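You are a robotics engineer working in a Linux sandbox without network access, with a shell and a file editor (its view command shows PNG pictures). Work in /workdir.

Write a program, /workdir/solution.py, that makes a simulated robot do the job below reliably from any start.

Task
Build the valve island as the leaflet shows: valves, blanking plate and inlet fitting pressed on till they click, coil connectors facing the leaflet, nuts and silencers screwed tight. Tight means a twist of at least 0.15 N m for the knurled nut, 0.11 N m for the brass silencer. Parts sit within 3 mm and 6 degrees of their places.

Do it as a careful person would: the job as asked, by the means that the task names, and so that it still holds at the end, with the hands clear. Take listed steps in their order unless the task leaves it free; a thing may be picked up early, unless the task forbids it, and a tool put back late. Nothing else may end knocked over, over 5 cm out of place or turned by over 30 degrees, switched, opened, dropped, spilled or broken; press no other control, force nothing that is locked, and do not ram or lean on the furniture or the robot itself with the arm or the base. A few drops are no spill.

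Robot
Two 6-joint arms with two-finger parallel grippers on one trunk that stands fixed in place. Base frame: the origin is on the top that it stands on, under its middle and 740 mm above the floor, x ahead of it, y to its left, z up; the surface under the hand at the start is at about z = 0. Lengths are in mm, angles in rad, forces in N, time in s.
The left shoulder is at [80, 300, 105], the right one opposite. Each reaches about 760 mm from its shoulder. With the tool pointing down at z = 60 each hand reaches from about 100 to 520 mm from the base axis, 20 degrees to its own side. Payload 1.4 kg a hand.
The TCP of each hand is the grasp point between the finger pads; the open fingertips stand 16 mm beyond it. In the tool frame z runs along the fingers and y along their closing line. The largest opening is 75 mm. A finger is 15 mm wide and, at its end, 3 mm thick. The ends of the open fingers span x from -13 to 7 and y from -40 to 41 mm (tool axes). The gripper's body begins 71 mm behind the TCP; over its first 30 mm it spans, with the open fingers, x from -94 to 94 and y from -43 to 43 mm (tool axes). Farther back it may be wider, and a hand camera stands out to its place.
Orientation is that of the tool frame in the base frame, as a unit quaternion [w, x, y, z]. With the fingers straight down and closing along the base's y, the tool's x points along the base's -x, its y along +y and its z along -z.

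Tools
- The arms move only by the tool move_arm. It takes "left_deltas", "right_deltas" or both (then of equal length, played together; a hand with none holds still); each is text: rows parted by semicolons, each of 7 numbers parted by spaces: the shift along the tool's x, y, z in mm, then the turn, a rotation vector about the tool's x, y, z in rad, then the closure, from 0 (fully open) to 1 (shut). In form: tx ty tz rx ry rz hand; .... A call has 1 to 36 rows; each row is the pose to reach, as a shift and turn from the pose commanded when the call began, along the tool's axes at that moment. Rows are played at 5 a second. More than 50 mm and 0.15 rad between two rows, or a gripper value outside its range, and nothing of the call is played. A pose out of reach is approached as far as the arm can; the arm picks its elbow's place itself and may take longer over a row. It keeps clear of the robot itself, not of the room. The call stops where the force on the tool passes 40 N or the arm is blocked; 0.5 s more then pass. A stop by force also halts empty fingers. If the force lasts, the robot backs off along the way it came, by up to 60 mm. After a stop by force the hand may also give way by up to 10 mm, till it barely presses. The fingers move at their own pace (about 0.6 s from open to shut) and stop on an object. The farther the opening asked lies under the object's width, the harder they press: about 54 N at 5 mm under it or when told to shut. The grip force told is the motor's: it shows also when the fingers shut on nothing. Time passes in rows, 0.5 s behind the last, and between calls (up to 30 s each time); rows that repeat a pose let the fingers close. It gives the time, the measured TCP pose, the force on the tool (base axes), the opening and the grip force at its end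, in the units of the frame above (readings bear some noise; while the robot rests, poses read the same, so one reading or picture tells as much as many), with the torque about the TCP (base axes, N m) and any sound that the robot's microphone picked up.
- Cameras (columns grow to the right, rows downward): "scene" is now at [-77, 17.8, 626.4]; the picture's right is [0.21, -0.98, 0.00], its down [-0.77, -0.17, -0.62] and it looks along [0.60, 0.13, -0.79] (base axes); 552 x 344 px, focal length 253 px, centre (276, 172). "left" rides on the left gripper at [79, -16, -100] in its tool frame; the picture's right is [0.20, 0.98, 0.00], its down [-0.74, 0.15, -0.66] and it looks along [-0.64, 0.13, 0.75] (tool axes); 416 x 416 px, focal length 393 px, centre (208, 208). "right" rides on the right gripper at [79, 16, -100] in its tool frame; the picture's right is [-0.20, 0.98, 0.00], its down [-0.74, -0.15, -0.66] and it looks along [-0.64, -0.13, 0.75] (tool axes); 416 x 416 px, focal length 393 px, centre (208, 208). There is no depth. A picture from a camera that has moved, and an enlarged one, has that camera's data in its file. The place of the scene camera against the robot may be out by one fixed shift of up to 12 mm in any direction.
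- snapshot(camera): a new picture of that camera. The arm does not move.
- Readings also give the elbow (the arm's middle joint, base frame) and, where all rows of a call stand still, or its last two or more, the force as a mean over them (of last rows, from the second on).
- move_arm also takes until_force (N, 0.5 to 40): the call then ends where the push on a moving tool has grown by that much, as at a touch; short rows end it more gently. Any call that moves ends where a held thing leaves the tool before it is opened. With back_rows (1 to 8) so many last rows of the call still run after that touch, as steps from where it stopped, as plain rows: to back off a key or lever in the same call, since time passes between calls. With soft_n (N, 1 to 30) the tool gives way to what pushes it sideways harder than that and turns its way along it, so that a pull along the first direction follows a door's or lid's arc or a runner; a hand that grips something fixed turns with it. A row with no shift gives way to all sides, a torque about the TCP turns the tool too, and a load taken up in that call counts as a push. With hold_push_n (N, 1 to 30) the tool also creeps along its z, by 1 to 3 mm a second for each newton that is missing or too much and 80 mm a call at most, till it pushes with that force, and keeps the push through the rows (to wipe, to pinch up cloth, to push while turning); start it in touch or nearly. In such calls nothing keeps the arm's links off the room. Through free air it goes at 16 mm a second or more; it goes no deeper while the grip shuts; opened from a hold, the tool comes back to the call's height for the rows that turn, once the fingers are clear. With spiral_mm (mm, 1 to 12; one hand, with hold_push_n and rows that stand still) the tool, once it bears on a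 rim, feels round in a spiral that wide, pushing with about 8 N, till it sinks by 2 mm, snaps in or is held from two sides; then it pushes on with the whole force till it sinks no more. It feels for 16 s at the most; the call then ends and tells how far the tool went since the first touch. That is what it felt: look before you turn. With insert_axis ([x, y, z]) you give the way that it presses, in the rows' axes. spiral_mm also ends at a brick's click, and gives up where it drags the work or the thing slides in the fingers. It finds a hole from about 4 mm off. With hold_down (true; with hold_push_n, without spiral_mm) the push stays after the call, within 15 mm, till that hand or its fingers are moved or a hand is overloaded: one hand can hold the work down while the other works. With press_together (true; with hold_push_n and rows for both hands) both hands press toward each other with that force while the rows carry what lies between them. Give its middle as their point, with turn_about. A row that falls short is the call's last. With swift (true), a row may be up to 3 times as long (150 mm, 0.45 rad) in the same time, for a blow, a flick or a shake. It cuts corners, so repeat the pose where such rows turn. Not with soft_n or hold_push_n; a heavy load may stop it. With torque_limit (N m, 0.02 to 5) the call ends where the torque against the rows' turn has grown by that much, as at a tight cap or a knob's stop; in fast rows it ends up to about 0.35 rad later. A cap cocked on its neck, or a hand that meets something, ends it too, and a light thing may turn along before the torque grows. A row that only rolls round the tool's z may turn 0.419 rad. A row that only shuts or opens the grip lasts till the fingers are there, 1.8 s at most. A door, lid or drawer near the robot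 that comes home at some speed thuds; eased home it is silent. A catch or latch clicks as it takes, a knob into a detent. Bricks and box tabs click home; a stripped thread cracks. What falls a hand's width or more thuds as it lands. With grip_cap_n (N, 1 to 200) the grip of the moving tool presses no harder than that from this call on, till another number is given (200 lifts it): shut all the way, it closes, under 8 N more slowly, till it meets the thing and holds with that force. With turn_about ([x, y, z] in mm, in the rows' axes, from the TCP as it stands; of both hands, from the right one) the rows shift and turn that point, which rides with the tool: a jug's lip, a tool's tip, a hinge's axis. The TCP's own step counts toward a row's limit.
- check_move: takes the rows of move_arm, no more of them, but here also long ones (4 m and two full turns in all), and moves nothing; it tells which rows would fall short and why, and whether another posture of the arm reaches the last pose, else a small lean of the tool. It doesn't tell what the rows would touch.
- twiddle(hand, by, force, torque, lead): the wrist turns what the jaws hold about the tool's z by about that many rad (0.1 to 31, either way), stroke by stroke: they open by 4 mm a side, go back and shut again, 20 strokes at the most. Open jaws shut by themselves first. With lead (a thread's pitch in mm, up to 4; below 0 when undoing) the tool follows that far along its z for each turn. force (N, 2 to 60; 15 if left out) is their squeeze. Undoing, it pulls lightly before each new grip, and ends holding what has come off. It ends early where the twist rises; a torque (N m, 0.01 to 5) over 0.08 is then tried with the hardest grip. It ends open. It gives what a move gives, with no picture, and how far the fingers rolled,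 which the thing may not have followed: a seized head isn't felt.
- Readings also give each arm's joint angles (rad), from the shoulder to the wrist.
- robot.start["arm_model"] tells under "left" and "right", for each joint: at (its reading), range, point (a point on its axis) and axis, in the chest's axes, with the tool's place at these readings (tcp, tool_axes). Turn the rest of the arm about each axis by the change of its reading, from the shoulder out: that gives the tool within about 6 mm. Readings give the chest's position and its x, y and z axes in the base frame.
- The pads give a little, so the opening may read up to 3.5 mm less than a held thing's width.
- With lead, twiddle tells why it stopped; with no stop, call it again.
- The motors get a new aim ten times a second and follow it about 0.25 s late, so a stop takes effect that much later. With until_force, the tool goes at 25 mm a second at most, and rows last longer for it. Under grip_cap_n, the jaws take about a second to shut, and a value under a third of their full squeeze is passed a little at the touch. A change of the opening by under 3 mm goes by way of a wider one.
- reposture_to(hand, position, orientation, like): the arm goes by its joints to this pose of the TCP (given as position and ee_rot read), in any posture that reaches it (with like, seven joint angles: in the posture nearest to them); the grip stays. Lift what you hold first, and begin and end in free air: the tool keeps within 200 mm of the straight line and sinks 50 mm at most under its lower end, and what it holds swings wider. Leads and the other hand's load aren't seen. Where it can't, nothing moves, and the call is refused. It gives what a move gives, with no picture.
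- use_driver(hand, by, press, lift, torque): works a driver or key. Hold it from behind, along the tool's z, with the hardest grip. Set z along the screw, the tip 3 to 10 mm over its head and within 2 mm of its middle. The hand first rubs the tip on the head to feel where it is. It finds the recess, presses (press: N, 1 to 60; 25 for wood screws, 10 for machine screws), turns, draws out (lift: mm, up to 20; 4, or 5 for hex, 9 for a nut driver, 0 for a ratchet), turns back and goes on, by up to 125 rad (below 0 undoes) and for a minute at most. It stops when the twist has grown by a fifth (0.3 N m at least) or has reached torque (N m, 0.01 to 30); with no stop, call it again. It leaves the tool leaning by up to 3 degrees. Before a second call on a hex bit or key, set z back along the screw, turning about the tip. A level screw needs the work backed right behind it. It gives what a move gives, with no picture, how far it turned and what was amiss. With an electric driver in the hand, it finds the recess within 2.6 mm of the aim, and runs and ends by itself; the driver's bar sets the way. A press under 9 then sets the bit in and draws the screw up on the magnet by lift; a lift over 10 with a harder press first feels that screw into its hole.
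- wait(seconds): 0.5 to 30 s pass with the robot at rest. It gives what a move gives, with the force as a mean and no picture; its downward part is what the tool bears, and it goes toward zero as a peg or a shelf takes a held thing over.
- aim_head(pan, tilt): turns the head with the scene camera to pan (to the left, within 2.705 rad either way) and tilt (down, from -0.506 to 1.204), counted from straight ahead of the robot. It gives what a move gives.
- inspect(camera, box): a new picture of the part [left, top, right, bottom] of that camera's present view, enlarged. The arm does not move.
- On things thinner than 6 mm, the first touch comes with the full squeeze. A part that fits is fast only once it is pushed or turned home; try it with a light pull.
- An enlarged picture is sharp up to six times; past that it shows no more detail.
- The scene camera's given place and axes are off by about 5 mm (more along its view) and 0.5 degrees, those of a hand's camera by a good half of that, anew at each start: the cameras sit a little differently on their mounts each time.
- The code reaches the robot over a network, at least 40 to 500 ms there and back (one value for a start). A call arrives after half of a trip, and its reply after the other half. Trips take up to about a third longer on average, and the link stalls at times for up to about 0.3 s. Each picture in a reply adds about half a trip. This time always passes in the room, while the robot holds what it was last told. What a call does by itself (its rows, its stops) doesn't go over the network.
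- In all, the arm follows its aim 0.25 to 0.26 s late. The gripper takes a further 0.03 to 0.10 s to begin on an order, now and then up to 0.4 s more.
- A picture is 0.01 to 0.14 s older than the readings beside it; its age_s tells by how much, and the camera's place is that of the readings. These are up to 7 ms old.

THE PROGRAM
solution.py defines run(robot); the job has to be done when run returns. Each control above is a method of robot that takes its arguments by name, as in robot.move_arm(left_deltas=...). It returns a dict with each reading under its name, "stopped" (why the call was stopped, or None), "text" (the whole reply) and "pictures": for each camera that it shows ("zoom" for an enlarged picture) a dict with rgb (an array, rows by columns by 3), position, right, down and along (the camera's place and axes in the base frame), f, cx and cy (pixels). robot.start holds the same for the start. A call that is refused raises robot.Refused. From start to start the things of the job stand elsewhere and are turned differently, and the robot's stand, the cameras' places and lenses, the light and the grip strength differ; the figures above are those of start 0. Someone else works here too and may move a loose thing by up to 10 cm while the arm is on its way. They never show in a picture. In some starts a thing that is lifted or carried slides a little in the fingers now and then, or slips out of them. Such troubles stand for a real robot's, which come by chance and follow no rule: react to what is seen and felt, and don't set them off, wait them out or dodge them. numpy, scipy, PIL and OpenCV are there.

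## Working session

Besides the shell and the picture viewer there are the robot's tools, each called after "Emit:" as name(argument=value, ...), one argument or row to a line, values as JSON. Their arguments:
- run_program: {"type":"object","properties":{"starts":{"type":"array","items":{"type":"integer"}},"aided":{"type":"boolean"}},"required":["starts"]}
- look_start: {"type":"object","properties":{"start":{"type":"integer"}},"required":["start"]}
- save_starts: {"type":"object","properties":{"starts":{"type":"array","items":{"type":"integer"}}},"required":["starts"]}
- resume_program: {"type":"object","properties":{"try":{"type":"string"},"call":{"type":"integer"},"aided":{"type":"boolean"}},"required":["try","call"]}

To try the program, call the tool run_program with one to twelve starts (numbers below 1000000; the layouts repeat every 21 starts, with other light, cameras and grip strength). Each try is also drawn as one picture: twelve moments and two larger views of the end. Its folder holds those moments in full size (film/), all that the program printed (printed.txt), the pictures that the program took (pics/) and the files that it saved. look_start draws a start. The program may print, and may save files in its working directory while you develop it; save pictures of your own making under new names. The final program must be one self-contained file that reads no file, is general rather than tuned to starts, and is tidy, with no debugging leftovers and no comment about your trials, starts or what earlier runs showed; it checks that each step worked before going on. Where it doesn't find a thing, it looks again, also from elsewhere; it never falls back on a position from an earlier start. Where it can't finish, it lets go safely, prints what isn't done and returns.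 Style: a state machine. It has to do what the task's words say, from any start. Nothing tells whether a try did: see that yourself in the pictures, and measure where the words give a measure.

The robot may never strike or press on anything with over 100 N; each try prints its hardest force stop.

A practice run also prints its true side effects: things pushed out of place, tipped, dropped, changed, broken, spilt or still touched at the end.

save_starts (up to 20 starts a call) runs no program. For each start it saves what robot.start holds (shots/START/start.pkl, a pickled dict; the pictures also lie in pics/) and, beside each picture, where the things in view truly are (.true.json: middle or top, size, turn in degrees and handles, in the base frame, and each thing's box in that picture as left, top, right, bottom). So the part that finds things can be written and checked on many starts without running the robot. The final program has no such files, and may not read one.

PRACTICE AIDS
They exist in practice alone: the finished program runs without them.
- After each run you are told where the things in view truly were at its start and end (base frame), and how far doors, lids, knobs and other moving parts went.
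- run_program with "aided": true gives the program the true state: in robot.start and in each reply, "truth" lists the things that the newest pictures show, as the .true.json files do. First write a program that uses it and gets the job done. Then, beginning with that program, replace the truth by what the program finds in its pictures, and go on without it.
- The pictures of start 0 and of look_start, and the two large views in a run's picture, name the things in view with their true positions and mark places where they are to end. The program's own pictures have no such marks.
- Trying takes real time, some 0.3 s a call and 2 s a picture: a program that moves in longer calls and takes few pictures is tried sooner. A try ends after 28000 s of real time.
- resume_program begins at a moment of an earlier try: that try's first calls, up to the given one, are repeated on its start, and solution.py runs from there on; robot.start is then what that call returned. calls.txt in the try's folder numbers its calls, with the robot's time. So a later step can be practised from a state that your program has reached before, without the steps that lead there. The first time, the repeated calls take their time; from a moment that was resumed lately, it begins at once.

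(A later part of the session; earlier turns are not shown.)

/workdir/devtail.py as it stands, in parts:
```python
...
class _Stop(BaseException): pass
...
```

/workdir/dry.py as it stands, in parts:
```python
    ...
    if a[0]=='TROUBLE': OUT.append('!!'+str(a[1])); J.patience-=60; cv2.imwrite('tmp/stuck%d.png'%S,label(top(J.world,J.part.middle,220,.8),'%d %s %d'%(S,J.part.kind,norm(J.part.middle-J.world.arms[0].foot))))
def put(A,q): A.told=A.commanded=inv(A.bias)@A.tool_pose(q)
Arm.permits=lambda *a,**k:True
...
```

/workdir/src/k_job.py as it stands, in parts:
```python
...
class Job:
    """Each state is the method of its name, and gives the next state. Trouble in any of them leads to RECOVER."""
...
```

```bash
cd /workdir && cat src/k_*.py
```

```text
# ----------------------------------------------------------------------------------------------------------
# The job
# ----------------------------------------------------------------------------------------------------------

State = enum.Enum("State", "FIND_MANIFOLD READ_LEAFLET SURVEY CALIBRATE CHOOSE SEARCH EXAMINE FETCH PUSH SET_DOWN "
                           "INSERT SEAT VERIFY PRESS SCREW RECOVER FINISH")

# So many states may pass without one more part done; trouble counts as several.
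PATIENCE, TROUBLE_COSTS = 160, 7


class Job:
    """Each state is the method of its name, and gives the next state. Trouble in any of them leads to RECOVER."""

    def __init__(self, robot):
        self.robot, self.head = robot, Head(robot)
        self.world = World([Arm(robot, side) for side in ("left", "right")])
        self.worker = Worker(self.world.arms[0], self.world)
        self.slot = self.part = self.move = self.pushed = None
        self.searches, self.most_done, self.patience = 0, 0, PATIENCE

    @property
    def arm(self):
        return self.worker.arm

    def run(self, state=State.FIND_MANIFOLD):
        while state:
            checkpoint(self, state)
            try:
                state = getattr(self, state.name.lower())()
                self.patience -= 1
            except (Trouble, self.robot.Refused) as trouble:
                trace("TROUBLE", trouble)
                state = State.RECOVER
                self.patience -= TROUBLE_COSTS
            done = sum(slot.done for slot in self.world.slots)
            if done > self.most_done:
                self.most_done, self.patience = done, PATIENCE
            if state and self.patience <= 0:
                state = State.FINISH

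    # Keeping the arms out of the way

    def parking(self, arm, swung_out):
        azimuth, radius = (-arm.sign * 70 * DEG, 280) if swung_out else (arm.first_azimuth, 160)
        return arm.joints_for(pose(pointing_down(azimuth), arm.foot + rz(azimuth) @ [radius - 18, 0, 140]))

    def park(self, arm, swung_out):
        goal = self.parking(arm, swung_out)
        if np.abs(arm.q - goal).max() > 5 * DEG:
            Worker(arm, self.world).travel(goal)

    def employ(self, arm):
        """Parks the other arm. True if this one is ready for work, False if it has yet to be calibrated."""
        if arm is not self.arm:
            self.park(self.arm, self.arm is self.world.arms[0])
            self.worker = Worker(arm, self.world)
        return arm.calibrated

    # Getting to know the workplace

    def find_manifold(self):
        world, head = self.world, self.head
        pictures = itertools.chain([head.whole], (head.face(np.array([350, y, 0])) for y in (0, 250, -250)))
        rough = next((T for T in map(spot_manifold, pictures) if T is not None), None)
        if rough is not None:
            world.arms.sort(key=lambda arm: norm(arm.foot - rough[:3, 3]))
        for arm in world.arms:
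            arm.anchor()
            goal = self.parking(arm, rough is not None and arm is world.arms[0])
            arm.play([np.r_[arm.q[0], goal[1:]], goal])
        if rough is None:
            raise Trouble("no manifold in sight")
        self.worker = Worker(world.arms[0], world)
        head.face(rough[:3, 3])
        picture = head.picture(apply(rough, MANIFOLD.corners), 40)
        M = fit_manifold(picture, rough)
        if M is None:
            raise Trouble("the manifold can't be made out")
        head.table, head.correction = table_colour(picture, M), shift(z=-M[2, 3])
        world.M = pose(rz(yaw_of(M)), M[:3, 3] * [1, 1, 0])
        world.fixtures += [(MANIFOLD, world.M, 4), (MANIFOLD_BASE, world.M, 4)]
        rack = find_rack(head.picture(apply(world.M, rectangle(-200, 200, 70, 170, 20)), 30), world.M)
        if rack is not None:
            world.fixtures.append((RACK, rack, 4))
        return State.READ_LEAFLET

    def read_leaflet(self):
        world = self.world
        for swung_out, margin in ((True, 50), (True, 120), (False, 80)):
            self.park(self.arm, swung_out)
            picture = self.head.picture(apply(world.M, box(-250, 250, 220, 400, 0, 265).corners[[0, 1, 6, 7]]), margin)
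            sheet = find_leaflet(picture, world.M)
            order = sheet is not None and read_order(self.head.picture(apply(sheet, [147, 65, 0]), 70), sheet)
            trace("leaflet", sheet is not None, order)
            if order:
                world.fixtures.append((EASEL, pose(rz(yaw_of(sheet)), sheet[:3, 3] * [1, 1, 0]), 8))
                world.slots = island_slots(order)
                return State.SURVEY
        raise Trouble("the leaflet can't be read")

    def scan_table(self, near, enough):
        """Goes over the table with the head camera, from a point outward, till enough() holds."""
        world = self.world
        tiles = [apply(world.M, rectangle(x - 100, x + 100, y - 100, y + 100, 20))
                 for x in range(-600, 601, 200) for y in (-200, 0, 200)]
        for tile in sorted(tiles, key=lambda t: norm(t.mean(0) - near)):
            if not enough():
                world.notice(self.head, self.head.picture(tile, 45), tile.mean(0), 112)

    def survey(self):
        self.scan_table(apply(self.world.M, [-2000, 0, 0]), lambda: False)
        self.world.forget_surplus()
        return State.CALIBRATE

    def calibrate(self):
        """Has the hand look at the manifold from several postures; this also shows what lies behind it."""
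        world, worker, arm = self.world, self.worker, self.arm
        worker.set_opening(FULL_OPENING)
        views = [(apply(world.M, [x, 20, DECK]), roll * DEG) for x, roll in ((-130, 0), (130, 0), (0, 50), (0, -50))]
        for swung_out in (None, True, False):
            if arm.mount_support < 0.72:
                if swung_out is not None:
                    self.park(arm, swung_out)
                arm.find_fingers()
                trace("fingers", d6(offset(arm.mount, arm.told_mount)))
        for target, roll in sorted(views[:2], key=lambda view: norm(view[0] - arm.foot)) + views[2:]:
            worker.travel(plan_view(world, arm, target, roll=roll))
            worker.sight(20 if arm.sightings else 32)
            if arm.sightings and world.missing():
                world.notice(arm, arm.picture(), target, 110)
        arm.calibrated = len(arm.sightings) >= 3
        trace("errors", arm.errors[:6] / DEG, arm.errors[6:9], arm.errors[9:] / DEG)
        if not arm.calibrated:
            raise Trouble(f"the {arm.side} hand doesn't find the manifold")
        return State.SEARCH if world.missing() and not self.searches else State.CHOOSE

    def search(self):
        """Looks for missing parts: with the head, the arm out of the way now here and now there, then with the hand."""
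        world, main = self.world, self.world.arms[0]
        self.searches += 1
        near = world.M[:3, 3] if self.part is None else self.part.middle
        self.employ(main)
        for swung_out in (True, False):
            if world.missing():
                self.park(main, swung_out)
                self.scan_table(near, lambda: not world.missing())
        nooks = apply(world.M, [(x, y, 10) for x in (-240, -80, 80, 240) for y in (-80, 70, 170)])
        for point in sorted(nooks, key=lambda p: norm(p - near)):
            if world.missing() and norm(point - main.foot) > 120:
                self.worker.look_at(point, 100)
        world.forget_surplus()
        if self.slot and not any(p.kind == self.slot.kind for p in world.loose):
            self.patience -= 4 * TROUBLE_COSTS
            raise Trouble(f"no {self.slot.kind} is to be found")
        return State.CHOOSE

    # Deciding

    def choose(self):
        """Picks the next part of the leaflet's present step, nearest first, and the way to handle it."""
        world = self.world
        world.heed_clicks(self.arm)
        world.forget_surplus()
        waiting = [s for s in world.slots if not s.done]
        if not waiting:
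            return State.FINISH
        self.slot, self.pushed = min(waiting, key=lambda s: (s.step, not s.filled)), None
        if self.slot.filled:
            return State.VERIFY
        pairs = [(p, s) for p in world.loose for s in waiting if p.kind == s.kind and not s.filled]
        pairs.sort(key=lambda pair: norm(pair[0].middle - world.arms[0].foot))
        due = [(p, s) for p, s in pairs if s.step == self.slot.step]
        if not due:
            return State.SEARCH
        in_the_way = [(p, s) for p, s in pairs if any(0 < norm(p.middle - other.middle) < 120 for other, _ in due)]
        choices = itertools.chain((self.bring_out(p, s) for p, s in pairs if not p.spaced),
                                  (self.take_on(p, s, aside=False) for p, s in due),
                                  (self.push_on(p) for p in dict(due)),
                                  (self.take_on(p, s, aside=True) for p, s in dict(in_the_way).items()))
        state = next(filter(None, choices), None)
        if state is None:
            due[0][0].checked = False
            raise Trouble(f"the {due[0][0].kind} can't be got at")
        return state

    def bring_out(self, part, slot):
        """The state that begins to bring a part into the open while it can still be got at; None if there is no need."""
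        world = self.world
        coming = [(s.shape, world.M @ s.seat, 4) for s in world.slots
                  if not s.filled and s.step <= slot.step and s is not slot]
        move = plan_move(world, part, slot, True, coming)
        state = None
        if move is None or move.play < 2.8:
            trace("hemmed in", part.kind, part.middle)
            state = self.take_on(part, slot, slot.step > self.slot.step, 2.8 if move else 0) or self.push_on(part)
        part.spaced = state is None
        return state

    def take_on(self, part, slot, aside, play=0):
        """The state that begins to move this part, or None if it can't be gripped with so much play."""
        self.part = part
        if not part.checked:
            return State.EXAMINE
        self.move = plan_move(self.world, part, slot, aside)
        if self.move is None or self.move.play < play:
            return None
        self.slot = slot
        return State.FETCH if self.employ(self.move.arm) else State.CALIBRATE

    def push_on(self, part):
        """The state that begins to push or rake this part to where it can be gripped, or None."""
        world = self.world
        arm = min(world.arms, key=lambda a: abs(norm(part.middle - a.foot) - 380))
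        if plan_push(arm, part, world.obstacles(part, arm, world.arms[0])):
            self.pushed = part
            return State.PUSH if self.employ(arm) else State.CALIBRATE
        raking = norm(part.middle - arm.foot) > 600 and plan_rake(world, arm, part)
        if not raking:
            return None
        (self.part, self.move), self.pushed = raking, part
        if not self.part.checked:
            return State.EXAMINE
        return State.FETCH if self.employ(arm) else State.CALIBRATE

    def examine(self):
        """Has a hand look at the part from close by, which tells how it lies and whether it is still there."""
        world, part = self.world, self.part
        arm = min(world.arms, key=lambda a: abs(norm(part.middle - a.foot) - 380) - 150 * (a is self.arm))
        if not self.employ(arm):
            return State.CALIBRATE
        self.worker.travel(plan_view(world, arm, part.middle, part=part))
        world.loose.remove(part)
        picture = arm.picture()
        found = [p for p in world.notice(arm, picture, part.middle, 110) if p.kind == part.kind]
        show("examine", picture, [(p.shape, p.T) for p in world.loose])
        trace("examine", part.kind, [(p.quality, d6(offset(p.T, part.T))) for p in found])
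        for p in found:
            if norm(p.middle - part.middle) < 45:
                p.checked, p.spaced = True, part.spaced
        if not any(map(part.overlaps, found)):
            world.not_found.append(part)
        return State.SEARCH if part.kind in world.missing() and not found else State.CHOOSE

    # Handling a loose part

    def push(self):
        """Pushes or rakes a part over the table, with the closed fingers or with the long part that they hold."""
        world, worker, arm, part = self.world, self.worker, self.arm, self.pushed
        obstacles = world.obstacles(part, arm) + ([(arm.load.shape, self.move.target, 3)] if arm.load else [])

        def plan():
            held = (self.move.width, [(arm.load.shape, arm.load.T)]) if arm.load else ()
            found = plan_push(arm, part, obstacles, *held)
            if found is None:
                raise Trouble(f"the {part.kind} can't be pushed")
            return found

        part.checked = False
        if not arm.load:
            worker.set_opening(0)
        push = plan()
        top = apply(part.T, part.shape.corners)[:, 2].max()
        worker.approach(push.tool, top + 12 - apply(push.tool, push.contact)[2])
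        worker.locate(part, 16)
        push = plan()
        trace("push", part.kind, math.acos(-push.tool[2, 2]) / DEG, arm.postures(push.tool)[0] / DEG, push.step, push.riding)
        for over in (16, 4) if push.riding else (16, 0):
            hover = arm.above(push.tool, [over])[0]
            worker.move(arm.line(arm.tool, arm.true_pose(hover), 4))
            arm.settle(arm.true_pose(hover), push.contact, 1.5, 2.5, 3 * DEG)
        if push.riding:
            arm.dip(8, push.contact)
        force, start = 3 * push.riding, arm.tool
        trace("touch", apply(start, push.contact) - apply(push.tool, push.contact))
        worker.move([arm.pushing(q, force, push.contact) for q in [arm.q, *arm.line(start, shift(*push.step) @ start, 5)]])
        trace("pushed along", apply(arm.tool, push.contact) - apply(push.tool, push.contact))
        part.T = shift(*push.step) @ part.T
        worker.rise(top + 15)
        return State.SET_DOWN if arm.load else State.CHOOSE

    def fetch(self):
        world, worker, arm, part, move = self.world, self.worker, self.arm, self.part, self.move

        def hand():
            return (spun_like(part.T, move.source) if part.kind in ROUND else part.T) @ move.grip

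        opening, play = best_opening(arm, hand(), move.width, world.obstacles(part, arm))
        trace("fetch", arm.side, part.kind, "tilt", math.asin(hand()[2, 0]) / DEG, "width", move.width, opening, play, move.final)
        for tool in (hand(), move.target @ move.grip):
            if not worker.may_take(tool):
                world.barred_poses[arm.side].append(tool)
                return State.CHOOSE
        world.failed_poses.append(hand())
        part.checked = False
        worker.set_opening(opening)
        over = max(hand()[2, 3], apply(part.T, part.shape.corners)[:, 2].max()) + 22 - hand()[2, 3]
        worker.approach(hand(), over)
        worker.locate(part, 14)
        for stage in np.arange(min(over, 24), 0, -12 if play > 5 else -6):
            high = arm.true_pose(arm.above(hand(), [stage])[0])
            worker.move(arm.line(arm.tool, high, 6))
            arm.settle(high, TIP, max(0.6, play / 4), 3.0, 2 * DEG)
            if stage == 12:
                worker.locate(part, 4)
        worker.move(arm.line(arm.tool, shift(z=1) @ hand(), 4))
        arm.settle(hand(), PAD, 1.0, 1.2, 1.2 * DEG)
        trace("at grip", d6(offset(arm.tool, hand())))
        held = inv(arm.tool) @ part.T
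        arm.grip([0])
        if abs(arm.width + 0.6 - move.width) > 3.5:
            raise Trouble(f"the fingers did not close on the {part.kind}")
        world.failed_poses.pop()
        world.loose.remove(part)
        planned = inv(hand()) @ part.T
        arm.load = Part(part.kind, nudge(planned, offset(held, planned) * [1, 0, 1, 0, 1, 0]), part.score, part.quality)
        worker.rise(25)
        worker.measure_load()
        return State.PUSH if self.pushed else State.INSERT if move.final else State.SET_DOWN

    def set_down(self):
        world, worker, arm, part = self.world, self.worker, self.arm, self.part

        def hand():
            held = arm.load.T
            return self.move.target @ inv(spun_like(held, inv(self.move.grip)) if part.kind in ROUND else held)

        worker.approach(hand(), 14)
        worker.measure_load()
        worker.move(arm.line(arm.tool, shift(z=2) @ hand(), 4))
        for _ in range(3):
            before = arm.tool[2, 3]
            arm.dip(5, PAD)
            if before - arm.tool[2, 3] < 2.5:
                break
        T = arm.tool @ arm.load.T
        trace("set down", d6(offset(arm.tool, hand())))
        part.T, part.spaced = shift(z=-lowest([(part.shape, T)])) @ T, True
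        worker.let_go(world.obstacles(arm))
        world.loose.append(part)
        return State.EXAMINE

    # Building

    def insert(self):
        """Carries the part over its place and gets it onto its pins or stem, or into its hole."""
        worker, arm, slot = self.worker, self.arm, self.slot
        held = spun_like(arm.load.T, inv(self.move.grip)) if slot.kind in ROUND else arm.load.T
        worker.approach(self.move.target @ inv(held), slot.meets_at - slot.rests_at + 12)
        worker.sight(12)
        slot.tries += 1
        ahead = unit((arm.tool @ arm.mount)[:3, 2] * [1, 1, 0])
        for along, across in ((0, 0), (1.2, 0), (-1.2, 0), (0, 1.2), (0, -1.2)):
            if worker.enter(slot, along * ahead + across * np.cross(UP, ahead)):
                return State.SEAT
            arm.dip(worker.height_over(slot) - slot.meets_at - 5, arm.load.T[:3, 3])
        if slot.tries % 2 == 0:
            self.world.failed_poses.append(self.move.target @ self.move.grip)
            self.move.target, self.move.final = self.move.source, False
        raise Trouble(f"the {slot} does not go in")

    def seat(self):
        """Takes the part down to its place and pushes it home, or gives it its first turn."""
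        world, worker, arm, slot = self.world, self.worker, self.arm, self.slot
        foot = arm.load.T[:3, 3]
        if slot.thread:
            arm.push(2, foot)
            centre, obstacles = (arm.tool @ arm.load.T)[:3, 3], world.obstacles(arm)
            tools = [pose(rz(-a * DEG), centre) @ shift(*-centre) @ arm.tool for a in np.arange(0, 181, 7.5)]
            postures, room = arm.postures(np.array(tools))
            clear = [r > DEG and clearance(arm, q, obstacles, arm.width + 8, 3) >= 2 for q, r in zip(postures, room)]
            tools = tools[:1 + np.cumprod(clear[1:]).sum()]
            worker.stroke(tools, 1.5)
            trace("first stroke", len(tools) * 7.5, worker.height_over(slot))
        else:
            worker.move(arm.line(arm.tool, worker.hand_for(shift(z=-1) @ worker.local @ slot.seat), 3))
            trace("down", d6(offset(arm.tool @ arm.load.T, worker.local @ slot.seat)), arm.clicks)
            worker.bear_down(slot, foot, (3, 5, 7, 10) if slot.clicks else (3,))
            slot.fast |= not slot.clicks
            trace("pushed", d6(offset(arm.tool @ arm.load.T, worker.local @ slot.seat)), arm.clicks)
        worker.let_go(world.obstacles(arm))
        world.heed_clicks(arm, slot)
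        slot.filled = True
        return State.VERIFY

    def verify(self):
        """Looks at a part on the island: is it there, and does it have to be pressed, screwed or put right?"""
        world, worker, arm, slot = self.world, self.worker, self.arm, self.slot
        top = apply(world.M @ slot.seat, slot.shape.high * UP)
        if norm(apply(arm.tool, TIP) - top) > 40:
            worker.travel(plan_view(world, arm, top, 170))
            worker.sight(15)
        fit = worker.measure_seated(slot, 0 if slot.fast else slot.rests_at)
        miss = offset(fit.T, worker.local @ slot.seat)
        slot.standing = miss[2]
        if fit.support < 0.35:
            slot.filled = slot.fast = False
            raise Trouble(f"the {slot} is not in its place")
        if not slot.fast:
            return State.SCREW if slot.thread else State.PRESS
        slot.done = True
        return State.CHOOSE

    def press(self):
        """Presses on top of a part that may not have clicked. One that sits in its place and stays silent is home."""
        world, worker, arm, slot = self.world, self.worker, self.arm, self.slot
        top = apply(worker.local @ slot.seat, [0, -4, 34] if slot.kind in VALVE_COLOURS else slot.shape.high * UP)
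        yaws = yaw_of(world.M) + np.array([90, -90, *([0, 180] if slot.kind not in VALVE_COLOURS else [])]) * DEG
        opening = 8 if slot.kind in ROUND else 14
        orientations = [pointing_down(yaw, tilt * DEG) for tilt in range(0, 41, 5) for yaw in yaws]
        tool, contact = plan_press(arm, top, orientations, opening, world.obstacles(arm, slot))
        worker.set_opening(opening)
        worker.approach(tool, slot.standing + 8)
        worker.measure_island()
        arm.settle(shift(z=slot.standing + 3) @ tool, contact, 0.8, 1.5, 1.5 * DEG)
        arm.dip(5, contact)
        heard = world.clicks_heard
        worker.bear_down(slot, contact, (5, 9, 14, 20))
        trace("pressed", apply(arm.tool, contact) - top, arm.clicks)
        worker.rise(45 if slot.kind in VALVE_COLOURS else 20)
        world.heed_clicks(arm, slot)
        if world.clicks_heard == heard:
            slot.fast, slot.snapped = slot.snapped, True
        return State.VERIFY

    def screw(self):
        """Turns the part stroke by stroke till it gets stiff, and holds in a fresh grip against the twist asked for."""
        world, worker, arm, slot = self.world, self.worker, self.arm, self.slot
        thread, opening = slot.thread, HOLDS[slot.kind][0][2] + 13
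        standing = float(np.clip(slot.standing, 0, thread.length))
        centre = apply(worker.local @ slot.seat, (thread.grip_height + standing) * UP)
        stack = [s for s in world.slots if s.seat[0, 3] == slot.seat[0, 3]]
        tools = plan_strokes(arm, centre, standing, opening, world.obstacles(arm, *stack))
        advance = thread.pitch * (len(tools) - 1) * 7.5 / 360
        trace("strokes", len(tools) * 7.5 - 7.5, math.acos(-tools[0][2, 2]) / DEG)
        worker.set_opening(opening)
        worker.approach(tools[0], 26)
        worker.move(arm.above(tools[0], (20, 15, 10, 5, 1)))
        sunk, stiff = 0.0, False
        for _ in range(int((thread.length + 5) / advance) + 4):
            arm.settle(shift(z=-sunk) @ tools[0], PAD, 2.5, 2.0, 4 * DEG)
            sink = 0.0 if stiff else min(advance, standing - sunk)
            twist = worker.stroke(shift(z=-sunk) @ tools[:5 if stiff else None], sink)
            trace("stroke", twist, arm.width, d6(offset(arm.tool @ shift(*PAD), shift(z=-sunk - sink) @ tools[-1] @ shift(*PAD))))
            if abs(arm.width + 13 - opening) > 4:
                raise Trouble(f"the fingers did not close on the {slot}")
            world.heed_clicks(arm)
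            slot.fast = stiff and twist >= thread.tight
            if slot.fast or not stack[0].fast and stack[0].clicks:
                arm.grip([opening])
                worker.rise(32)
                return State.CHOOSE
            sunk, stiff = sunk + sink, twist > 0.09
            worker.swing_back(shift(z=-sunk) @ tools, opening)
        raise Trouble(f"the {slot} does not get tight")

    # Trouble, and the end

    def recover(self):
        """Takes the hand up and away from whatever went wrong."""
        world, worker, arm = self.world, self.worker, self.arm
        arm.anchor()
        if not world.slots:
            return State.FIND_MANIFOLD if world.M is None else State.READ_LEAFLET
        if arm.load and arm.width > 5:
            worker.rise(20)
            return State.INSERT if self.move.final else State.SET_DOWN
        if arm.load:
            T, arm.load = arm.tool @ arm.load.T, None
            self.part.T = shift(z=-lowest([(self.part.shape, T)])) @ T
            world.loose.append(self.part)
        if arm.opening == 0 and arm.width > 2:
            arm.grip([arm.width + 10])
        if height(arm, arm.q) < 110:
            worker.rise(min(120 - height(arm, arm.q), 60))
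        return State.CHOOSE if arm.calibrated else State.CALIBRATE

    def finish(self):
        try:
            self.park(self.arm, self.arm is self.world.arms[0])
        except (Trouble, self.robot.Refused) as trouble:
            print("The arm could not be parked:", trouble)
        undone = [str(s) for s in self.world.slots if not s.done] if self.world.slots else ["all of it"]
        print("Not done: " + ", ".join(undone) if undone else "The valve island is built.")


def run(robot):
    Job(robot).run()
```

```bash
cd /workdir && cat dev.py t14.py top.py devtail.py build.py x_few.py py lg
```

```text
import os; os.environ['OPENBLAS_NUM_THREADS']='1'
import glob, pickle, time, sys
for _f in sorted(glob.glob('/workdir/src/*.py')): exec(compile(open(_f).read(),_f,'exec'))
np.set_printoptions(precision=2,suppress=True,linewidth=200)
from mont import mont
def overlay(pic,items,covers=(),k=1,gain=1.2):
    im=cv2.resize((pic.rgb[...,::-1]*gain).clip(0,255).astype('u1'),None,fx=k,fy=k,interpolation=cv2.INTER_CUBIC)
    for it in items:
        pts,_=edge_points(it[0],it[1],pic,covers)
        for u in pic.project(apply(it[1],pts)):
            u=(u+.5)*k-.5
            cv2.circle(im,(int(u[0]*16),int(u[1]*16)),10,it[2] if len(it)>2 else (0,255,0),-1,cv2.LINE_AA,4)
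    return im
def label(im,t):
    cv2.putText(im,str(t),(3,14),0,.45,(0,0,0),3); cv2.putText(im,str(t),(3,14),0,.45,(0,255,255),1); return im
def d6(d): return np.r_[d[:3],d[3:]/DEG]
def survey(s): return pickle.load(open('/workdir/runs/0%d_start%d/survey.pkl'%(25+s//10,s),'rb'))
def kind_of(name):
    for k in ('fitting','silencer','nut','coil','plate','blue','red','green','yellow','leaflet'):
        if k in name: return k
def trace(*a):
    if os.environ.get('V'): print(*a)
def show(*a,**k): pass
from dev import *
LL=pickle.load(open('tmp/LL.pkl','rb'))
def make(s):
    D=survey(s); M=D['M']; dz=shift(z=-M[2,3]); M=dz@M
    for p in [D['man']]+[p for _,p in D['tiles']]: p.camera=dz@p.camera
    class r: start=pickle.load(open('shots/%d/start.pkl'%s,'rb'))
    arms=[Arm(r,h) for h in('left','right')]
    for A,q in zip(arms,D['q']): A.told=A.commanded=inv(A.bias)@A.tool_pose(q)
    W=World(sorted(arms,key=lambda a:norm(a.foot-M[:3,3]))); W.M=M=pose(rz(yaw_of(M)),M[:3,3]); L=LL[s]
    W.fixtures+=[(MANIFOLD,M,4),(MANIFOLD_BASE,M,4),(RACK,find_rack(D['man'],M) if find_rack(D['man'],M) is not None else M@shift(-97,122),4),(EASEL,pose(rz(yaw_of(L)),L[:3,3]*[1,1,0]),8)]
    W.slots=island_slots(('blue','red','plate','green','yellow'))
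    fn='tmp/W%d.pkl'%s
    if os.path.exists(fn): W.loose,W.bare=pickle.load(open(fn,'rb'))
    else:
        tab=table_colour(D['man'],M)
        for (x,y),p in D['tiles']:
            c=apply(M,[x,y,0]); W.notice(type('H',(),{'table':tab}),p,c,112); p._tones=None
        W.forget_surplus(); pickle.dump((W.loose,W.bare),open(fn,'wb'))
    return W
def handle(W,p,slot,until_grip=False):
    txt=p.kind[:3]+':'; A=W.arms[0]
    for i in range(6):
        m=plan_move(W,p,slot)
        if m is None:
            txt+='NONE(%d)'%norm(p.middle-A.foot); ob=W.obstacles(p,A); d=plan_push(A,p,ob)
            if d is None:
                r=plan_rake(W,A,p)
                if r is None: return txt+'!!!'
                d=plan_push(A,p,ob,r[1].width,[(r[0].shape,inv(r[1].grip))]); txt+='R'+r[0].kind[:3]+'%d'%d.contact[2]
            txt+='S%d/%d/%d%s'%(math.acos(-d.tool[2,2])/DEG+.5,A.postures(d.tool)[0][5]/DEG,norm(d.step),'r'*int(d.riding)); p.T=shift(*d.step)@p.T; continue
        if until_grip: break
        T=m.source@m.grip; pl=m.play
        txt+='%s%d%s%s'%('m' if m.arm is A else 'O',round(-math.asin(T[2,0])/DEG),'w' if m.width>40 else '','(%.0f)'%pl if pl<4 else '')
        g=m.arm.self_gap(m.arm.postures(T)[0],W.arms[1:]); txt+='<%d>'%g if g<30 else ''
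        if m.final: break
        p.T=m.target
    return txt
if __name__=='__main__':
  for s in map(int,sys.argv[1:]):
    W=make(s); out=[]; t0=time.time()
    for A in W.arms:
        q=A.q; A.errors=ERROR_USUAL.copy(); A.errors[3]=float(os.environ.get('J4',-2))*DEG; A.bias=A.reading_bias(A.errors); A.told=inv(A.bias)@A.tool_pose(q)
    for p in sorted(W.loose,key=lambda p:norm(p.middle-W.arms[0].foot)):
        if min(norm(p.middle-a.foot) for a in W.arms)>560: out.append(handle(W,p,[x for x in W.slots if x.kind==p.kind][0],True))
    for slot in W.slots:
        ps=sorted([p for p in W.loose if p.kind==slot.kind],key=lambda p:norm(p.middle-W.M[:3,3]))
        if not ps: continue
        p=ps[0]; out.append(handle(W,p,slot)); W.loose.remove(p); slot.filled=slot.done=True
    print(s,'%.0fs'%(time.time()-t0),' '.join(o for o in out if set(o[4:])&set('(<Ow')),flush=True)
def top(W,c,half=130,k=1.4,extra=()):
    n=int(2*half*k); im=np.full((n,n,3),255,'u1')
    def px(P): return np.c_[half-(P[:,1]-c[1]),half-(P[:,0]-c[0])]*k
    col={'blue':(255,0,0),'red':(0,0,255),'green':(0,160,0),'yellow':(0,200,220),'orange':(0,120,255),'azure':(255,160,0),'bronze':(0,90,160),'brass':(0,150,200)}
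    for things,cc in((W.obstacles(*W.arms)+[(FOOT,shift(*a.foot)) for a in W.arms],None),(extra,(255,0,255))):
      for s,T,*_ in things:
        for so in s.solids: cv2.polylines(im,[cv2.convexHull((px(apply(T,so.corners))*16).astype('i4'))],True,cc or col.get(so.colour,(60,60,60)),1,cv2.LINE_AA,4)
    for a,cc in zip(W.arms,((0,0,200),(180,180,180))):
        u=unit((a.foot-c)*[1,1,0]); p=px(np.array([c+u*half*.6,c+u*half*.95])).astype(int); cv2.arrowedLine(im,tuple(p[0]),tuple(p[1]),cc,2)
    return im


# ---------------- development only ----------------
import os, pickle, time, traceback, sys
_LOG = []; _S = {'n': 0, 'pic': 0, 't': 0, 'rec': []}
def _fmt(a):
    if isinstance(a, (float, np.floating)): return '%.2f' % a
    if isinstance(a, np.ndarray): return '[' + ' '.join('%.1f' % v for v in a.ravel()) + ']'
    if isinstance(a, (list, tuple)): return '(' + ' '.join(map(_fmt, a)) + ')'
    return str(a)
def trace(*a):
    if not _LOG: _LOG.append(open('log.txt', 'w'))
    print(*map(_fmt, a), file=_LOG[0], flush=True)
def d6(d): return np.r_[d[:3], d[3:] / DEG]
def show(name, pic, items, covers=()):
    im = (pic.rgb[..., ::-1] * 1.2).clip(0, 255).astype('u1').copy()
    for shape, T in items:
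        for u in pic.project(apply(T, edge_points(shape, T, pic, covers)[0])):
            cv2.circle(im, (int(u[0] * 16), int(u[1] * 16)), 10, (0, 255, 0), -1, cv2.LINE_AA, 4)
    t = '%d %s' % (_S['n'], name)
    cv2.putText(im, t, (3, 14), 0, .45, (0, 0, 0), 3); cv2.putText(im, t, (3, 14), 0, .45, (0, 255, 255), 1)
    cv2.imwrite('o%04d_%s.jpg' % (_S['n'], name), im)
    _dump({'name': name, 'png': cv2.imencode('.png', pic.rgb)[1], 'f': pic.f, 'middle': pic.middle, 'camera': pic.camera,
           'poses': [T for _, T in items], 'kinds': [next((k for k in SHAPES if SHAPES[k] is s), None) for s, _ in items],
           'tool': _S['job'].arm.tool, 'width': _S['job'].arm.width, 'truth': _S.get('truth')}, 'r%04d_%s.pkl' % (_S['n'], name))
def _named():
    g = globals(); d = {k: v for k, v in g.items() if isinstance(v, (Shape, type)) and getattr(v, '__module__', __name__) == Shape.__module__ or k in ('Thread', 'State')}
    d.update({'S_' + k: v for k, v in SHAPES.items()}); d['robot'] = _S.get('robot'); return d
def _dump(o, fn):
    ids = {id(v): k for k, v in _named().items() if v is not None}
    with open(fn, 'wb') as f:
        class P(pickle.Pickler):
            def persistent_id(s, x): return ids.get(id(x))
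        P(f).dump(o)
def _load(fn):
    d = _named()
    class U(pickle.Unpickler):
        def persistent_load(s, k): return d[k]
    return U(open(fn, 'rb')).load()
class _Stop(BaseException): pass
class _Spy:
    def __init__(s, robot): s._r = robot; s.start = robot.start; s.Refused = robot.Refused
    def __getattr__(s, k):
        f = getattr(s._r, k)
        def g(**kw):
            _S['n'] += 1
            try: r = f(**kw)
            except s.Refused as e: trace('   #%d' % _S['n'], k, 'REFUSED', str(e)[:200]); raise
            if r.get('truth'): _S['truth'] = r['truth']
            _S['t'] = r.get('time_s', _S['t'])
            if k not in ('snapshot', 'inspect'):
                h = kw.get('hand') or ('right' if 'right_deltas' in kw else 'left')
                x = ' | '.join(l for l in r['text'].split('\n') if not l.startswith(('right_', 'left_', 'chest', 'head', 'time_s', 'stops so far')) and 'joints allow' not in l)
                trace('   #%d' % _S['n'], k, kw.get(h + '_deltas', '').count(';') + 1, 't', r.get('time_s'), 'F', r.get(h + '_ft_force'), 'M', r.get(h + '_moment'), 'w', r.get(h + '_gripper_width'), r.get(h + '_grasp_force'), r.get(h + '_position'))
                if x.strip(): trace('  !%d' % _S['n'], x[:300])
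            return r
        return g
def checkpoint(job, state):
    _S['job'] = job; job.head.whole._tones = None
    trace('==', _S['n'], 't%d' % _S['t'], state.name, job.slot or '')
    _dump((job, state.name), 'c%04d.pkl' % _S['n'])
    if HOOK(job, state): raise _Stop()
def run(robot):
    robot = _S['robot'] = _Spy(robot)
    try:
        if RESUME:
            d = '/workdir/runs/%s/' % RESUME[0]
            robot.start = pickle.load(open(d + 'start.pkl', 'rb')); _S['n'] = RESUME[1]
            job, name = _load(d + 'c%04d.pkl' % RESUME[1]); state = State[RESUME[2] if len(RESUME) > 2 else name]
        else:
            job, state = Job(robot), State.FIND_MANIFOLD
        pickle.dump(robot.start, open('start.pkl', 'wb')); _S['job'] = job
        job.run(state)
    except _Stop: trace('stopped by hook')
    except Exception: trace(traceback.format_exc()); print(traceback.format_exc()[-300:])
"""build.py final | build.py [-r try call [STATE]] [-x 'stop expression'] [-f extra.py]"""
import sys,glob,re
a=sys.argv[1:]; s=''.join(open(f).read() for f in sorted(glob.glob('/workdir/src/*.py')))
if a==['final']:
    s=''.join(l for l in s.splitlines(True) if not re.match(r'\s*(trace|show|checkpoint)\(',l))
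else:
    def opt(k):
        if k not in a: return []
        r=a[a.index(k)+1:]; return r[:next((i for i,x in enumerate(r) if x in('-r','-x','-f')),len(r))]
    r=opt('-r'); s+=open('/workdir/devtail.py').read()
    s+='RESUME = %r\ndef HOOK(job, state): return %s\n'%(r and [r[0],int(r[1]),*r[2:]],(opt('-x') or ['False'])[0])
    for f in opt('-f'): s+=open(f).read()
compile(s,'solution.py','exec'); open('/workdir/solution.py','w').write(s)
_all_slots=island_slots
def island_slots(order):
    c='yellow' if int(_S['robot'].start['left_position'][0]*10)%2 else 'blue'
    return [s for s in _all_slots(order) if s.step==3 or c in str(s)]
_rec=Job.recover
def _recover(job):
    _S['recs']=_S.get('recs',0)+1
    if _S['recs']>2: raise _Stop()
    return _rec(job)
Job.recover=_recover
#!/bin/bash
cd /workdir; PYTHONPATH=/workdir:$PYTHONPATH python3 "$@"
#!/bin/bash
# lg RUN [from call] [lines]
d=$(ls -d /workdir/runs/*$1|tail -1); awk -v n=${2:-0} '/^== /{on=($2>=n)} on' $d/log.txt | grep -v "^   #\|^  ![0-9]* stops so far.*N$" | head -${3:-200} | cut -c1-170
```

```bash
cd /workdir && python3 - <<'E'
s=open('dry.py').read()
s=s.replace("def put(A,q)","import dev; dev.checkpoint=checkpoint; dev.trace=trace\ndef put(A,q)")
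open('dry.py','w').write(s)
E
(J4=-6 timeout 560 ./py dry.py 0 1 2 3 4 5 6 7 8 9 & J4=-6 timeout 560 ./py dry.py 10 11 12 13 14 15 16 17 18 19; wait) 2>&1 | cut -c1-420
```

```text
10 28s done 7 moves 13 CAL redO0> !!the red can't be got at !!the red can't be got at !!the red can't be got at
0 41s done 11 moves 23 gre20(2)> PUSH:yel@706/t64/200r PUSH:pla@729/t60/200r PUSH:pla@529/t12/40r pla20w(2) CAL coiO0> !!the coil can't be got at !!the coil can't be got at !!the coil can't be got at
1 16s done 15 moves 24 PUSH:red@711/t68/200r SEARCH
2 40s done 14 moves 24 PUSH:coi@438/t8/104 coi20w> CAL bluO10> bluO-10 SEARCH
11 89s done 12 moves 26 PUSH:gre@707/t64/200r PUSH:red@741/t64/40r PUSH:red@701/t64/184r red20w(2) !!no view for the left hand !!no view for the left hand !!no view for the left hand
3 30s done 16 moves 23 red50(3)> PUSH:nut@698/t52/160r coi20w>
4 18s done 16 moves 21 PUSH:coi@607/t36/72r
5 26s done 16 moves 28 coi0w> PUSH:coi@681/t60/136r PUSH:coi@733/t64/184r CAL greO0>
6 7s done 3 moves 4 SEARCH
7 154s done 16 moves 25 CAL PUSH:coi@454/t8/96r PUSH:pla@435/t8/112r
```

```bash
cd /workdir && pkill -f dry.py; cat > x_stop.py <<'E'
_rec=Job.recover
def _recover(job):
    _S['recs']=_S.get('recs',0)+1
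    if _S['recs']>MAXREC: raise _Stop()
    return _rec(job)
Job.recover=_recover
MAXREC=3
E
python3 build.py -x '_S["t"]>420' -f x_stop.py && (for s in 12 13 14 15 16 17 18 19 8 9; do J4=-6 timeout 200 nice ./py dry.py $s || echo $s timeout; done > tmp/dry2.txt 2>&1 &)
```

```text
(no output)
```

Emit:
run_program(
  starts=[0,3,4,5,1,13],
  aided=true,
)

```text
start 0: the program ran to its end; ended at 217 s after 133 calls; force stops 0; side effects: none; picture: runs/035_start0/film.png
truly, at the start (base frame, mm): solenoid coil middle [423.0, -174.0, 14.0], turned -135.0 degrees; solenoid coil middle [172.0, -4.0, 14.0], turned 114.0 degrees; solenoid coil middle [249.0, 15.0, 14.0], turned -122.0 degrees; solenoid coil middle [272.0, 268.0, 14.0], turned -67.0 degrees; blue valve middle [457.0, 496.0, 33.0], turned 158.0 degrees; knurled nut middle [232.0, 322.0, 8.0], turned 46.0 degrees; red valve middle [610.0, 320.0, 33.0], turned -50.0 degrees; knurled nut middle [309.0, 208.0, 8.0], turned 35.0 degrees; green valve middle [540.0, 251.0, 33.0], turned -62.0 degrees; knurled nut middle [515.0, 138.0, 8.0], turned -131.0 degrees; yellow valve middle [763.0, 345.0, 33.0], turned -39.0 degrees; knurled nut middle [474.0, -92.0, 8.0], turned 6.0 degrees; brass silencer middle [598.0, 156.0, 22.0], turned -117.0 degrees; brass silencer middle [231.0, 128.0, 22.0], turned 132.0 degrees; blue inlet fitting middle [419.0, 104.0, 20.0], turned 62.0 degrees; blanking plate middle [710.0, 627.0, 8.0], turned -162.0 degrees
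truly, at the end (base frame, mm): solenoid coil middle [423.0, -174.0, 14.0], turned -135.0 degrees; solenoid coil middle [272.0, 268.0, 14.0], turned -67.0 degrees; knurled nut middle [232.0, 322.0, 8.0], turned 46.0 degrees; red valve middle [610.0, 320.0, 33.0], turned -50.0 degrees; knurled nut middle [309.0, 208.0, 8.0], turned 35.0 degrees; green valve middle [352.0, 365.0, 33.0], turned 0.0 degrees; knurled nut middle [515.0, 138.0, 8.0], turned -131.0 degrees; yellow valve middle [763.0, 345.0, 33.0], turned -39.0 degrees; knurled nut middle [474.0, -92.0, 8.0], turned 6.0 degrees; brass silencer middle [598.0, 156.0, 22.0], turned -117.0 degrees; blue inlet fitting middle [419.0, 104.0, 20.0], turned 62.0 degrees; blanking plate middle [710.0, 627.0, 8.0], turned -162.0 degrees; leaflet middle [713.0, 40.0, 133.0], turned -138.0 degrees

start 3: the program ran to its end; ended at 250 s after 205 calls; force stops 0; side effects: vi silencer1 is still touched; picture: runs/035_start3/film.png
truly, at the start (base frame, mm): solenoid coil middle [288.0, -203.0, 14.0], turned -138.0 degrees; solenoid coil middle [376.0, -417.0, 14.0], turned -169.0 degrees; solenoid coil middle [639.0, -331.0, 14.0], turned -78.0 degrees; blue valve middle [438.0, -123.0, 33.0], turned 55.0 degrees; red valve middle [305.0, 4.0, 33.0], turned 126.0 degrees; knurled nut middle [617.0, -195.0, 8.0], turned 168.0 degrees; green valve middle [256.0, 99.0, 33.0], turned 81.0 degrees; knurled nut middle [366.0, -306.0, 8.0], turned -54.0 degrees; yellow valve middle [263.0, -302.0, 33.0], turned 44.0 degrees; knurled nut middle [399.0, -346.0, 8.0], turned 133.0 degrees; brass silencer middle [619.0, -234.0, 22.0], turned -147.0 degrees; brass silencer middle [582.0, -278.0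, 22.0], turned -29.0 degrees; blue inlet fitting middle [498.0, -161.0, 20.0], turned -157.0 degrees; blanking plate middle [153.0, -23.0, 8.0], turned 179.0 degrees; leaflet middle [666.0, 6.0, 133.0], turned -50.0 degrees
truly, at the end (base frame, mm): solenoid coil middle [288.0, -203.0, 14.0], turned -138.0 degrees; blue valve middle [438.0, -123.0, 33.0], turned 55.0 degrees; red valve middle [305.0, 4.0, 33.0], turned 126.0 degrees; knurled nut middle [617.0, -195.0, 8.0], turned 168.0 degrees; knurled nut middle [366.0, -306.0, 8.0], turned -54.0 degrees; yellow valve middle [263.0, -302.0, 33.0], turned 44.0 degrees; brass silencer middle [619.0, -234.0, 22.0], turned -147.0 degrees; brass silencer middle [301.0, -103.0, 53.0], turned 76.0 degrees; blue inlet fitting middle [498.0, -161.0, 20.0], turned -157.0 degrees; leaflet middle [666.0, 6.0, 133.0], turned -50.0 degrees

start 4: the program ran to its end; ended at 136 s after 155 calls; force stops 0; side effects: vi silencer1 is still touched; picture: runs/035_start4/film.png
truly, at the start (base frame, mm): solenoid coil middle [529.0, -198.0, 14.0], turned 4.0 degrees; solenoid coil middle [598.0, -396.0, 14.0], turned -82.0 degrees; solenoid coil middle [668.0, -344.0, 14.0], turned 86.0 degrees; solenoid coil middle [492.0, -386.0, 14.0], turned -127.0 degrees; blue valve middle [389.0, -86.0, 33.0], turned 30.0 degrees; knurled nut middle [592.0, -182.0, 8.0], turned -18.0 degrees; red valve middle [114.0, 66.0, 33.0], turned -110.0 degrees; knurled nut middle [675.0, -197.0, 8.0], turned 112.0 degrees; green valve middle [254.0, 38.0, 33.0], turned -88.0 degrees; yellow valve middle [185.0, -246.0, 33.0], turned 168.0 degrees; knurled nut middle [463.0, -156.0, 8.0], turned 38.0 degrees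; brass silencer middle [501.0, -129.0, 22.0], turned 9.0 degrees; brass silencer middle [436.0, -322.0, 22.0], turned 83.0 degrees; blue inlet fitting middle [418.0, 40.0, 20.0], turned 163.0 degrees; blanking plate middle [168.0, -18.0, 8.0], turned 175.0 degrees; leaflet middle [581.0, 64.0, 133.0], turned -47.0 degrees
truly, at the end (base frame, mm): solenoid coil middle [529.0, -198.0, 14.0], turned 4.0 degrees; solenoid coil middle [598.0, -396.0, 14.0], turned -82.0 degrees; solenoid coil middle [668.0, -344.0, 14.0], turned 86.0 degrees; solenoid coil middle [492.0, -386.0, 14.0], turned -127.0 degrees; blue valve middle [389.0, -86.0, 33.0], turned 30.0 degrees; knurled nut middle [592.0, -182.0, 8.0], turned -18.0 degrees; knurled nut middle [675.0, -197.0, 8.0], turned 112.0 degrees; green valve middle [254.0, 38.0, 33.0], turned -88.0 degrees; yellow valve middle [185.0, -246.0, 33.0], turned 168.0 degrees; knurled nut middle [463.0, -156.0, 8.0], turned 38.0 degrees; brass silencer middle [501.0, -129.0, 22.0], turned 9.0 degrees; brass silencer middle [429.0, -321.0, 85.0], turned 83.0 degrees; blue inlet fitting middle [418.0, 40.0, 20.0], turned 163.0 degrees; leaflet middle [581.0, 64.0, 133.0], turned -47.0 degrees

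start 5: the program ran to its end; ended at 291 s after 212 calls; force stops 0; side effects: vi silencer0 is still touched; picture: runs/035_start5/film.png
truly, at the start (base frame, mm): solenoid coil middle [726.0, -427.0, 14.0], turned 108.0 degrees; solenoid coil middle [784.0, -383.0, 14.0], turned 77.0 degrees; solenoid coil middle [416.0, -126.0, 14.0], turned 58.0 degrees; solenoid coil middle [549.0, -457.0, 14.0], turned 89.0 degrees; blue valve middle [333.0, 43.0, 33.0], turned 20.0 degrees; knurled nut middle [346.0, -46.0, 8.0], turned -172.0 degrees; red valve middle [314.0, -340.0, 33.0], turned 70.0 degrees; knurled nut middle [691.0, -339.0, 8.0], turned 100.0 degrees; green valve middle [394.0, 178.0, 33.0], turned -72.0 degrees; knurled nut middle [584.0, -120.0, 8.0], turned 24.0 degrees; yellow valve middle [226.0, -121.0, 33.0], turned -52.0 degrees; knurled nut middle [485.0, -196.0, 8.0], turned -99.0 degrees; brass silencer middle [258.0, -258.0, 22.0], turned -91.0 degrees; brass silencer middle [419.0, -390.0, 22.0], turned 53.0 degrees; blue inlet fitting middle [400.0, -313.0, 20.0], turned 174.0 degrees; blanking plate middle [132.0, 114.0, 8.0], turned -15.0 degrees
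truly, at the end (base frame, mm): solenoid coil middle [416.0, -126.0, 14.0], turned 58.0 degrees; blue valve middle [333.0, 43.0, 33.0], turned 20.0 degrees; knurled nut middle [346.0, -46.0, 8.0], turned -172.0 degrees; red valve middle [314.0, -340.0, 33.0], turned 70.0 degrees; green valve middle [394.0, 178.0, 33.0], turned -72.0 degrees; yellow valve middle [226.0, -121.0, 33.0], turned -52.0 degrees; knurled nut middle [485.0, -196.0, 8.0], turned -99.0 degrees; brass silencer middle [301.0, -103.0, 53.0], turned 29.0 degrees; blue inlet fitting middle [400.0, -313.0, 20.0], turned 174.0 degrees; leaflet middle [683.0, -17.0, 133.0], turned -46.0 degrees

start 1: the program ran to its end; ended at 423 s after 317 calls; force stops 0; side effects: none; picture: runs/035_start1/film.png
truly, at the start (base frame, mm): solenoid coil middle [289.0, 282.0, 14.0], turned 140.0 degrees; solenoid coil middle [245.0, 185.0, 14.0], turned 115.0 degrees; solenoid coil middle [176.0, 118.0, 14.0], turned 34.0 degrees; solenoid coil middle [263.0, -56.0, 14.0], turned 88.0 degrees; blue valve middle [681.0, 254.0, 33.0], turned -92.0 degrees; knurled nut middle [175.0, -89.0, 8.0], turned 68.0 degrees; knurled nut middle [366.0, 266.0, 8.0], turned 86.0 degrees; green valve middle [524.0, 361.0, 33.0], turned 147.0 degrees; knurled nut middle [245.0, -172.0, 8.0], turned 66.0 degrees; yellow valve middle [617.0, 196.0, 33.0], turned 46.0 degrees; brass silencer middle [429.0, 352.0, 22.0], turned 9.0 degrees; brass silencer middle [522.0, 197.0, 22.0], turned 56.0 degrees; blue inlet fitting middle [332.0, -81.0, 20.0], turned -78.0 degrees; blanking plate middle [563.0, 289.0, 8.0], turned 140.0 degrees; leaflet middle [579.0, -77.0, 133.0], turned -132.0 degrees
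truly, at the end (base frame, mm): solenoid coil middle [289.0, 282.0, 14.0], turned 140.0 degrees; solenoid coil middle [245.0, 185.0, 14.0], turned 115.0 degrees; knurled nut middle [366.0, 266.0, 8.0], turned 86.0 degrees; green valve middle [524.0, 361.0, 33.0], turned 147.0 degrees; knurled nut middle [245.0, -172.0, 8.0], turned 66.0 degrees; yellow valve middle [617.0, 196.0, 33.0], turned 46.0 degrees; knurled nut middle [383.0, 36.0, 8.0], turned -59.0 degrees; brass silencer middle [463.0, 265.0, 53.0], turned -27.0 degrees; brass silencer middle [522.0, 197.0, 22.0], turned 56.0 degrees; blanking plate middle [563.0, 289.0, 8.0], turned 140.0 degrees; leaflet middle [579.0, -77.0, 133.0], turned -132.0 degrees

start 13: the program ran to its end; ended at 286 s after 189 calls; force stops 0; side effects: vi silencer1 is still touched; picture: runs/035_start13/film.png
truly, at the start (base frame, mm): solenoid coil middle [498.0, -264.0, 14.0], turned -61.0 degrees; solenoid coil middle [397.0, -351.0, 14.0], turned -119.0 degrees; solenoid coil middle [597.0, -327.0, 14.0], turned -74.0 degrees; solenoid coil middle [689.0, -364.0, 14.0], turned 125.0 degrees; blue valve middle [23.0, 116.0, 33.0], turned 179.0 degrees; knurled nut middle [261.0, 59.0, 8.0], turned -132.0 degrees; red valve middle [237.0, -343.0, 33.0], turned 112.0 degrees; green valve middle [333.0, -115.0, 33.0], turned -124.0 degrees; yellow valve middle [229.0, 135.0, 33.0], turned -105.0 degrees; knurled nut middle [222.0, -252.0, 8.0], turned 104.0 degrees; brass silencer middle [310.0, 98.0, 22.0], turned 18.0 degrees; brass silencer middle [425.0, -66.0, 22.0], turned -41.0 degrees; blue inlet fitting middle [278.0, -226.0, 20.0], turned -179.0 degrees; blanking plate middle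 [105.0, -13.0, 8.0], turned 116.0 degrees; leaflet middle [562.0, 44.0, 133.0], turned -42.0 degrees
truly, at the end (base frame, mm): solenoid coil middle [498.0, -264.0, 14.0], turned -61.0 degrees; solenoid coil middle [397.0, -351.0, 14.0], turned -119.0 degrees; blue valve middle [23.0, 116.0, 33.0], turned 179.0 degrees; knurled nut middle [261.0, 59.0, 8.0], turned -132.0 degrees; red valve middle [237.0, -343.0, 33.0], turned 112.0 degrees; green valve middle [333.0, -115.0, 33.0], turned -124.0 degrees; yellow valve middle [229.0, 135.0, 33.0], turned -105.0 degrees; knurled nut middle [222.0, -252.0, 8.0], turned 104.0 degrees; brass silencer middle [310.0, 98.0, 22.0], turned 18.0 degrees; brass silencer middle [230.0, -103.0, 53.0], turned -11.0 degrees; blue inlet fitting middle [278.0, -226.0, 20.0], turned -179.0 degrees; blanking plate middle [105.0, -13.0, 8.0], turned 116.0 degrees; leaflet middle [562.0, 44.0, 133.0], turned -42.0 degrees
```

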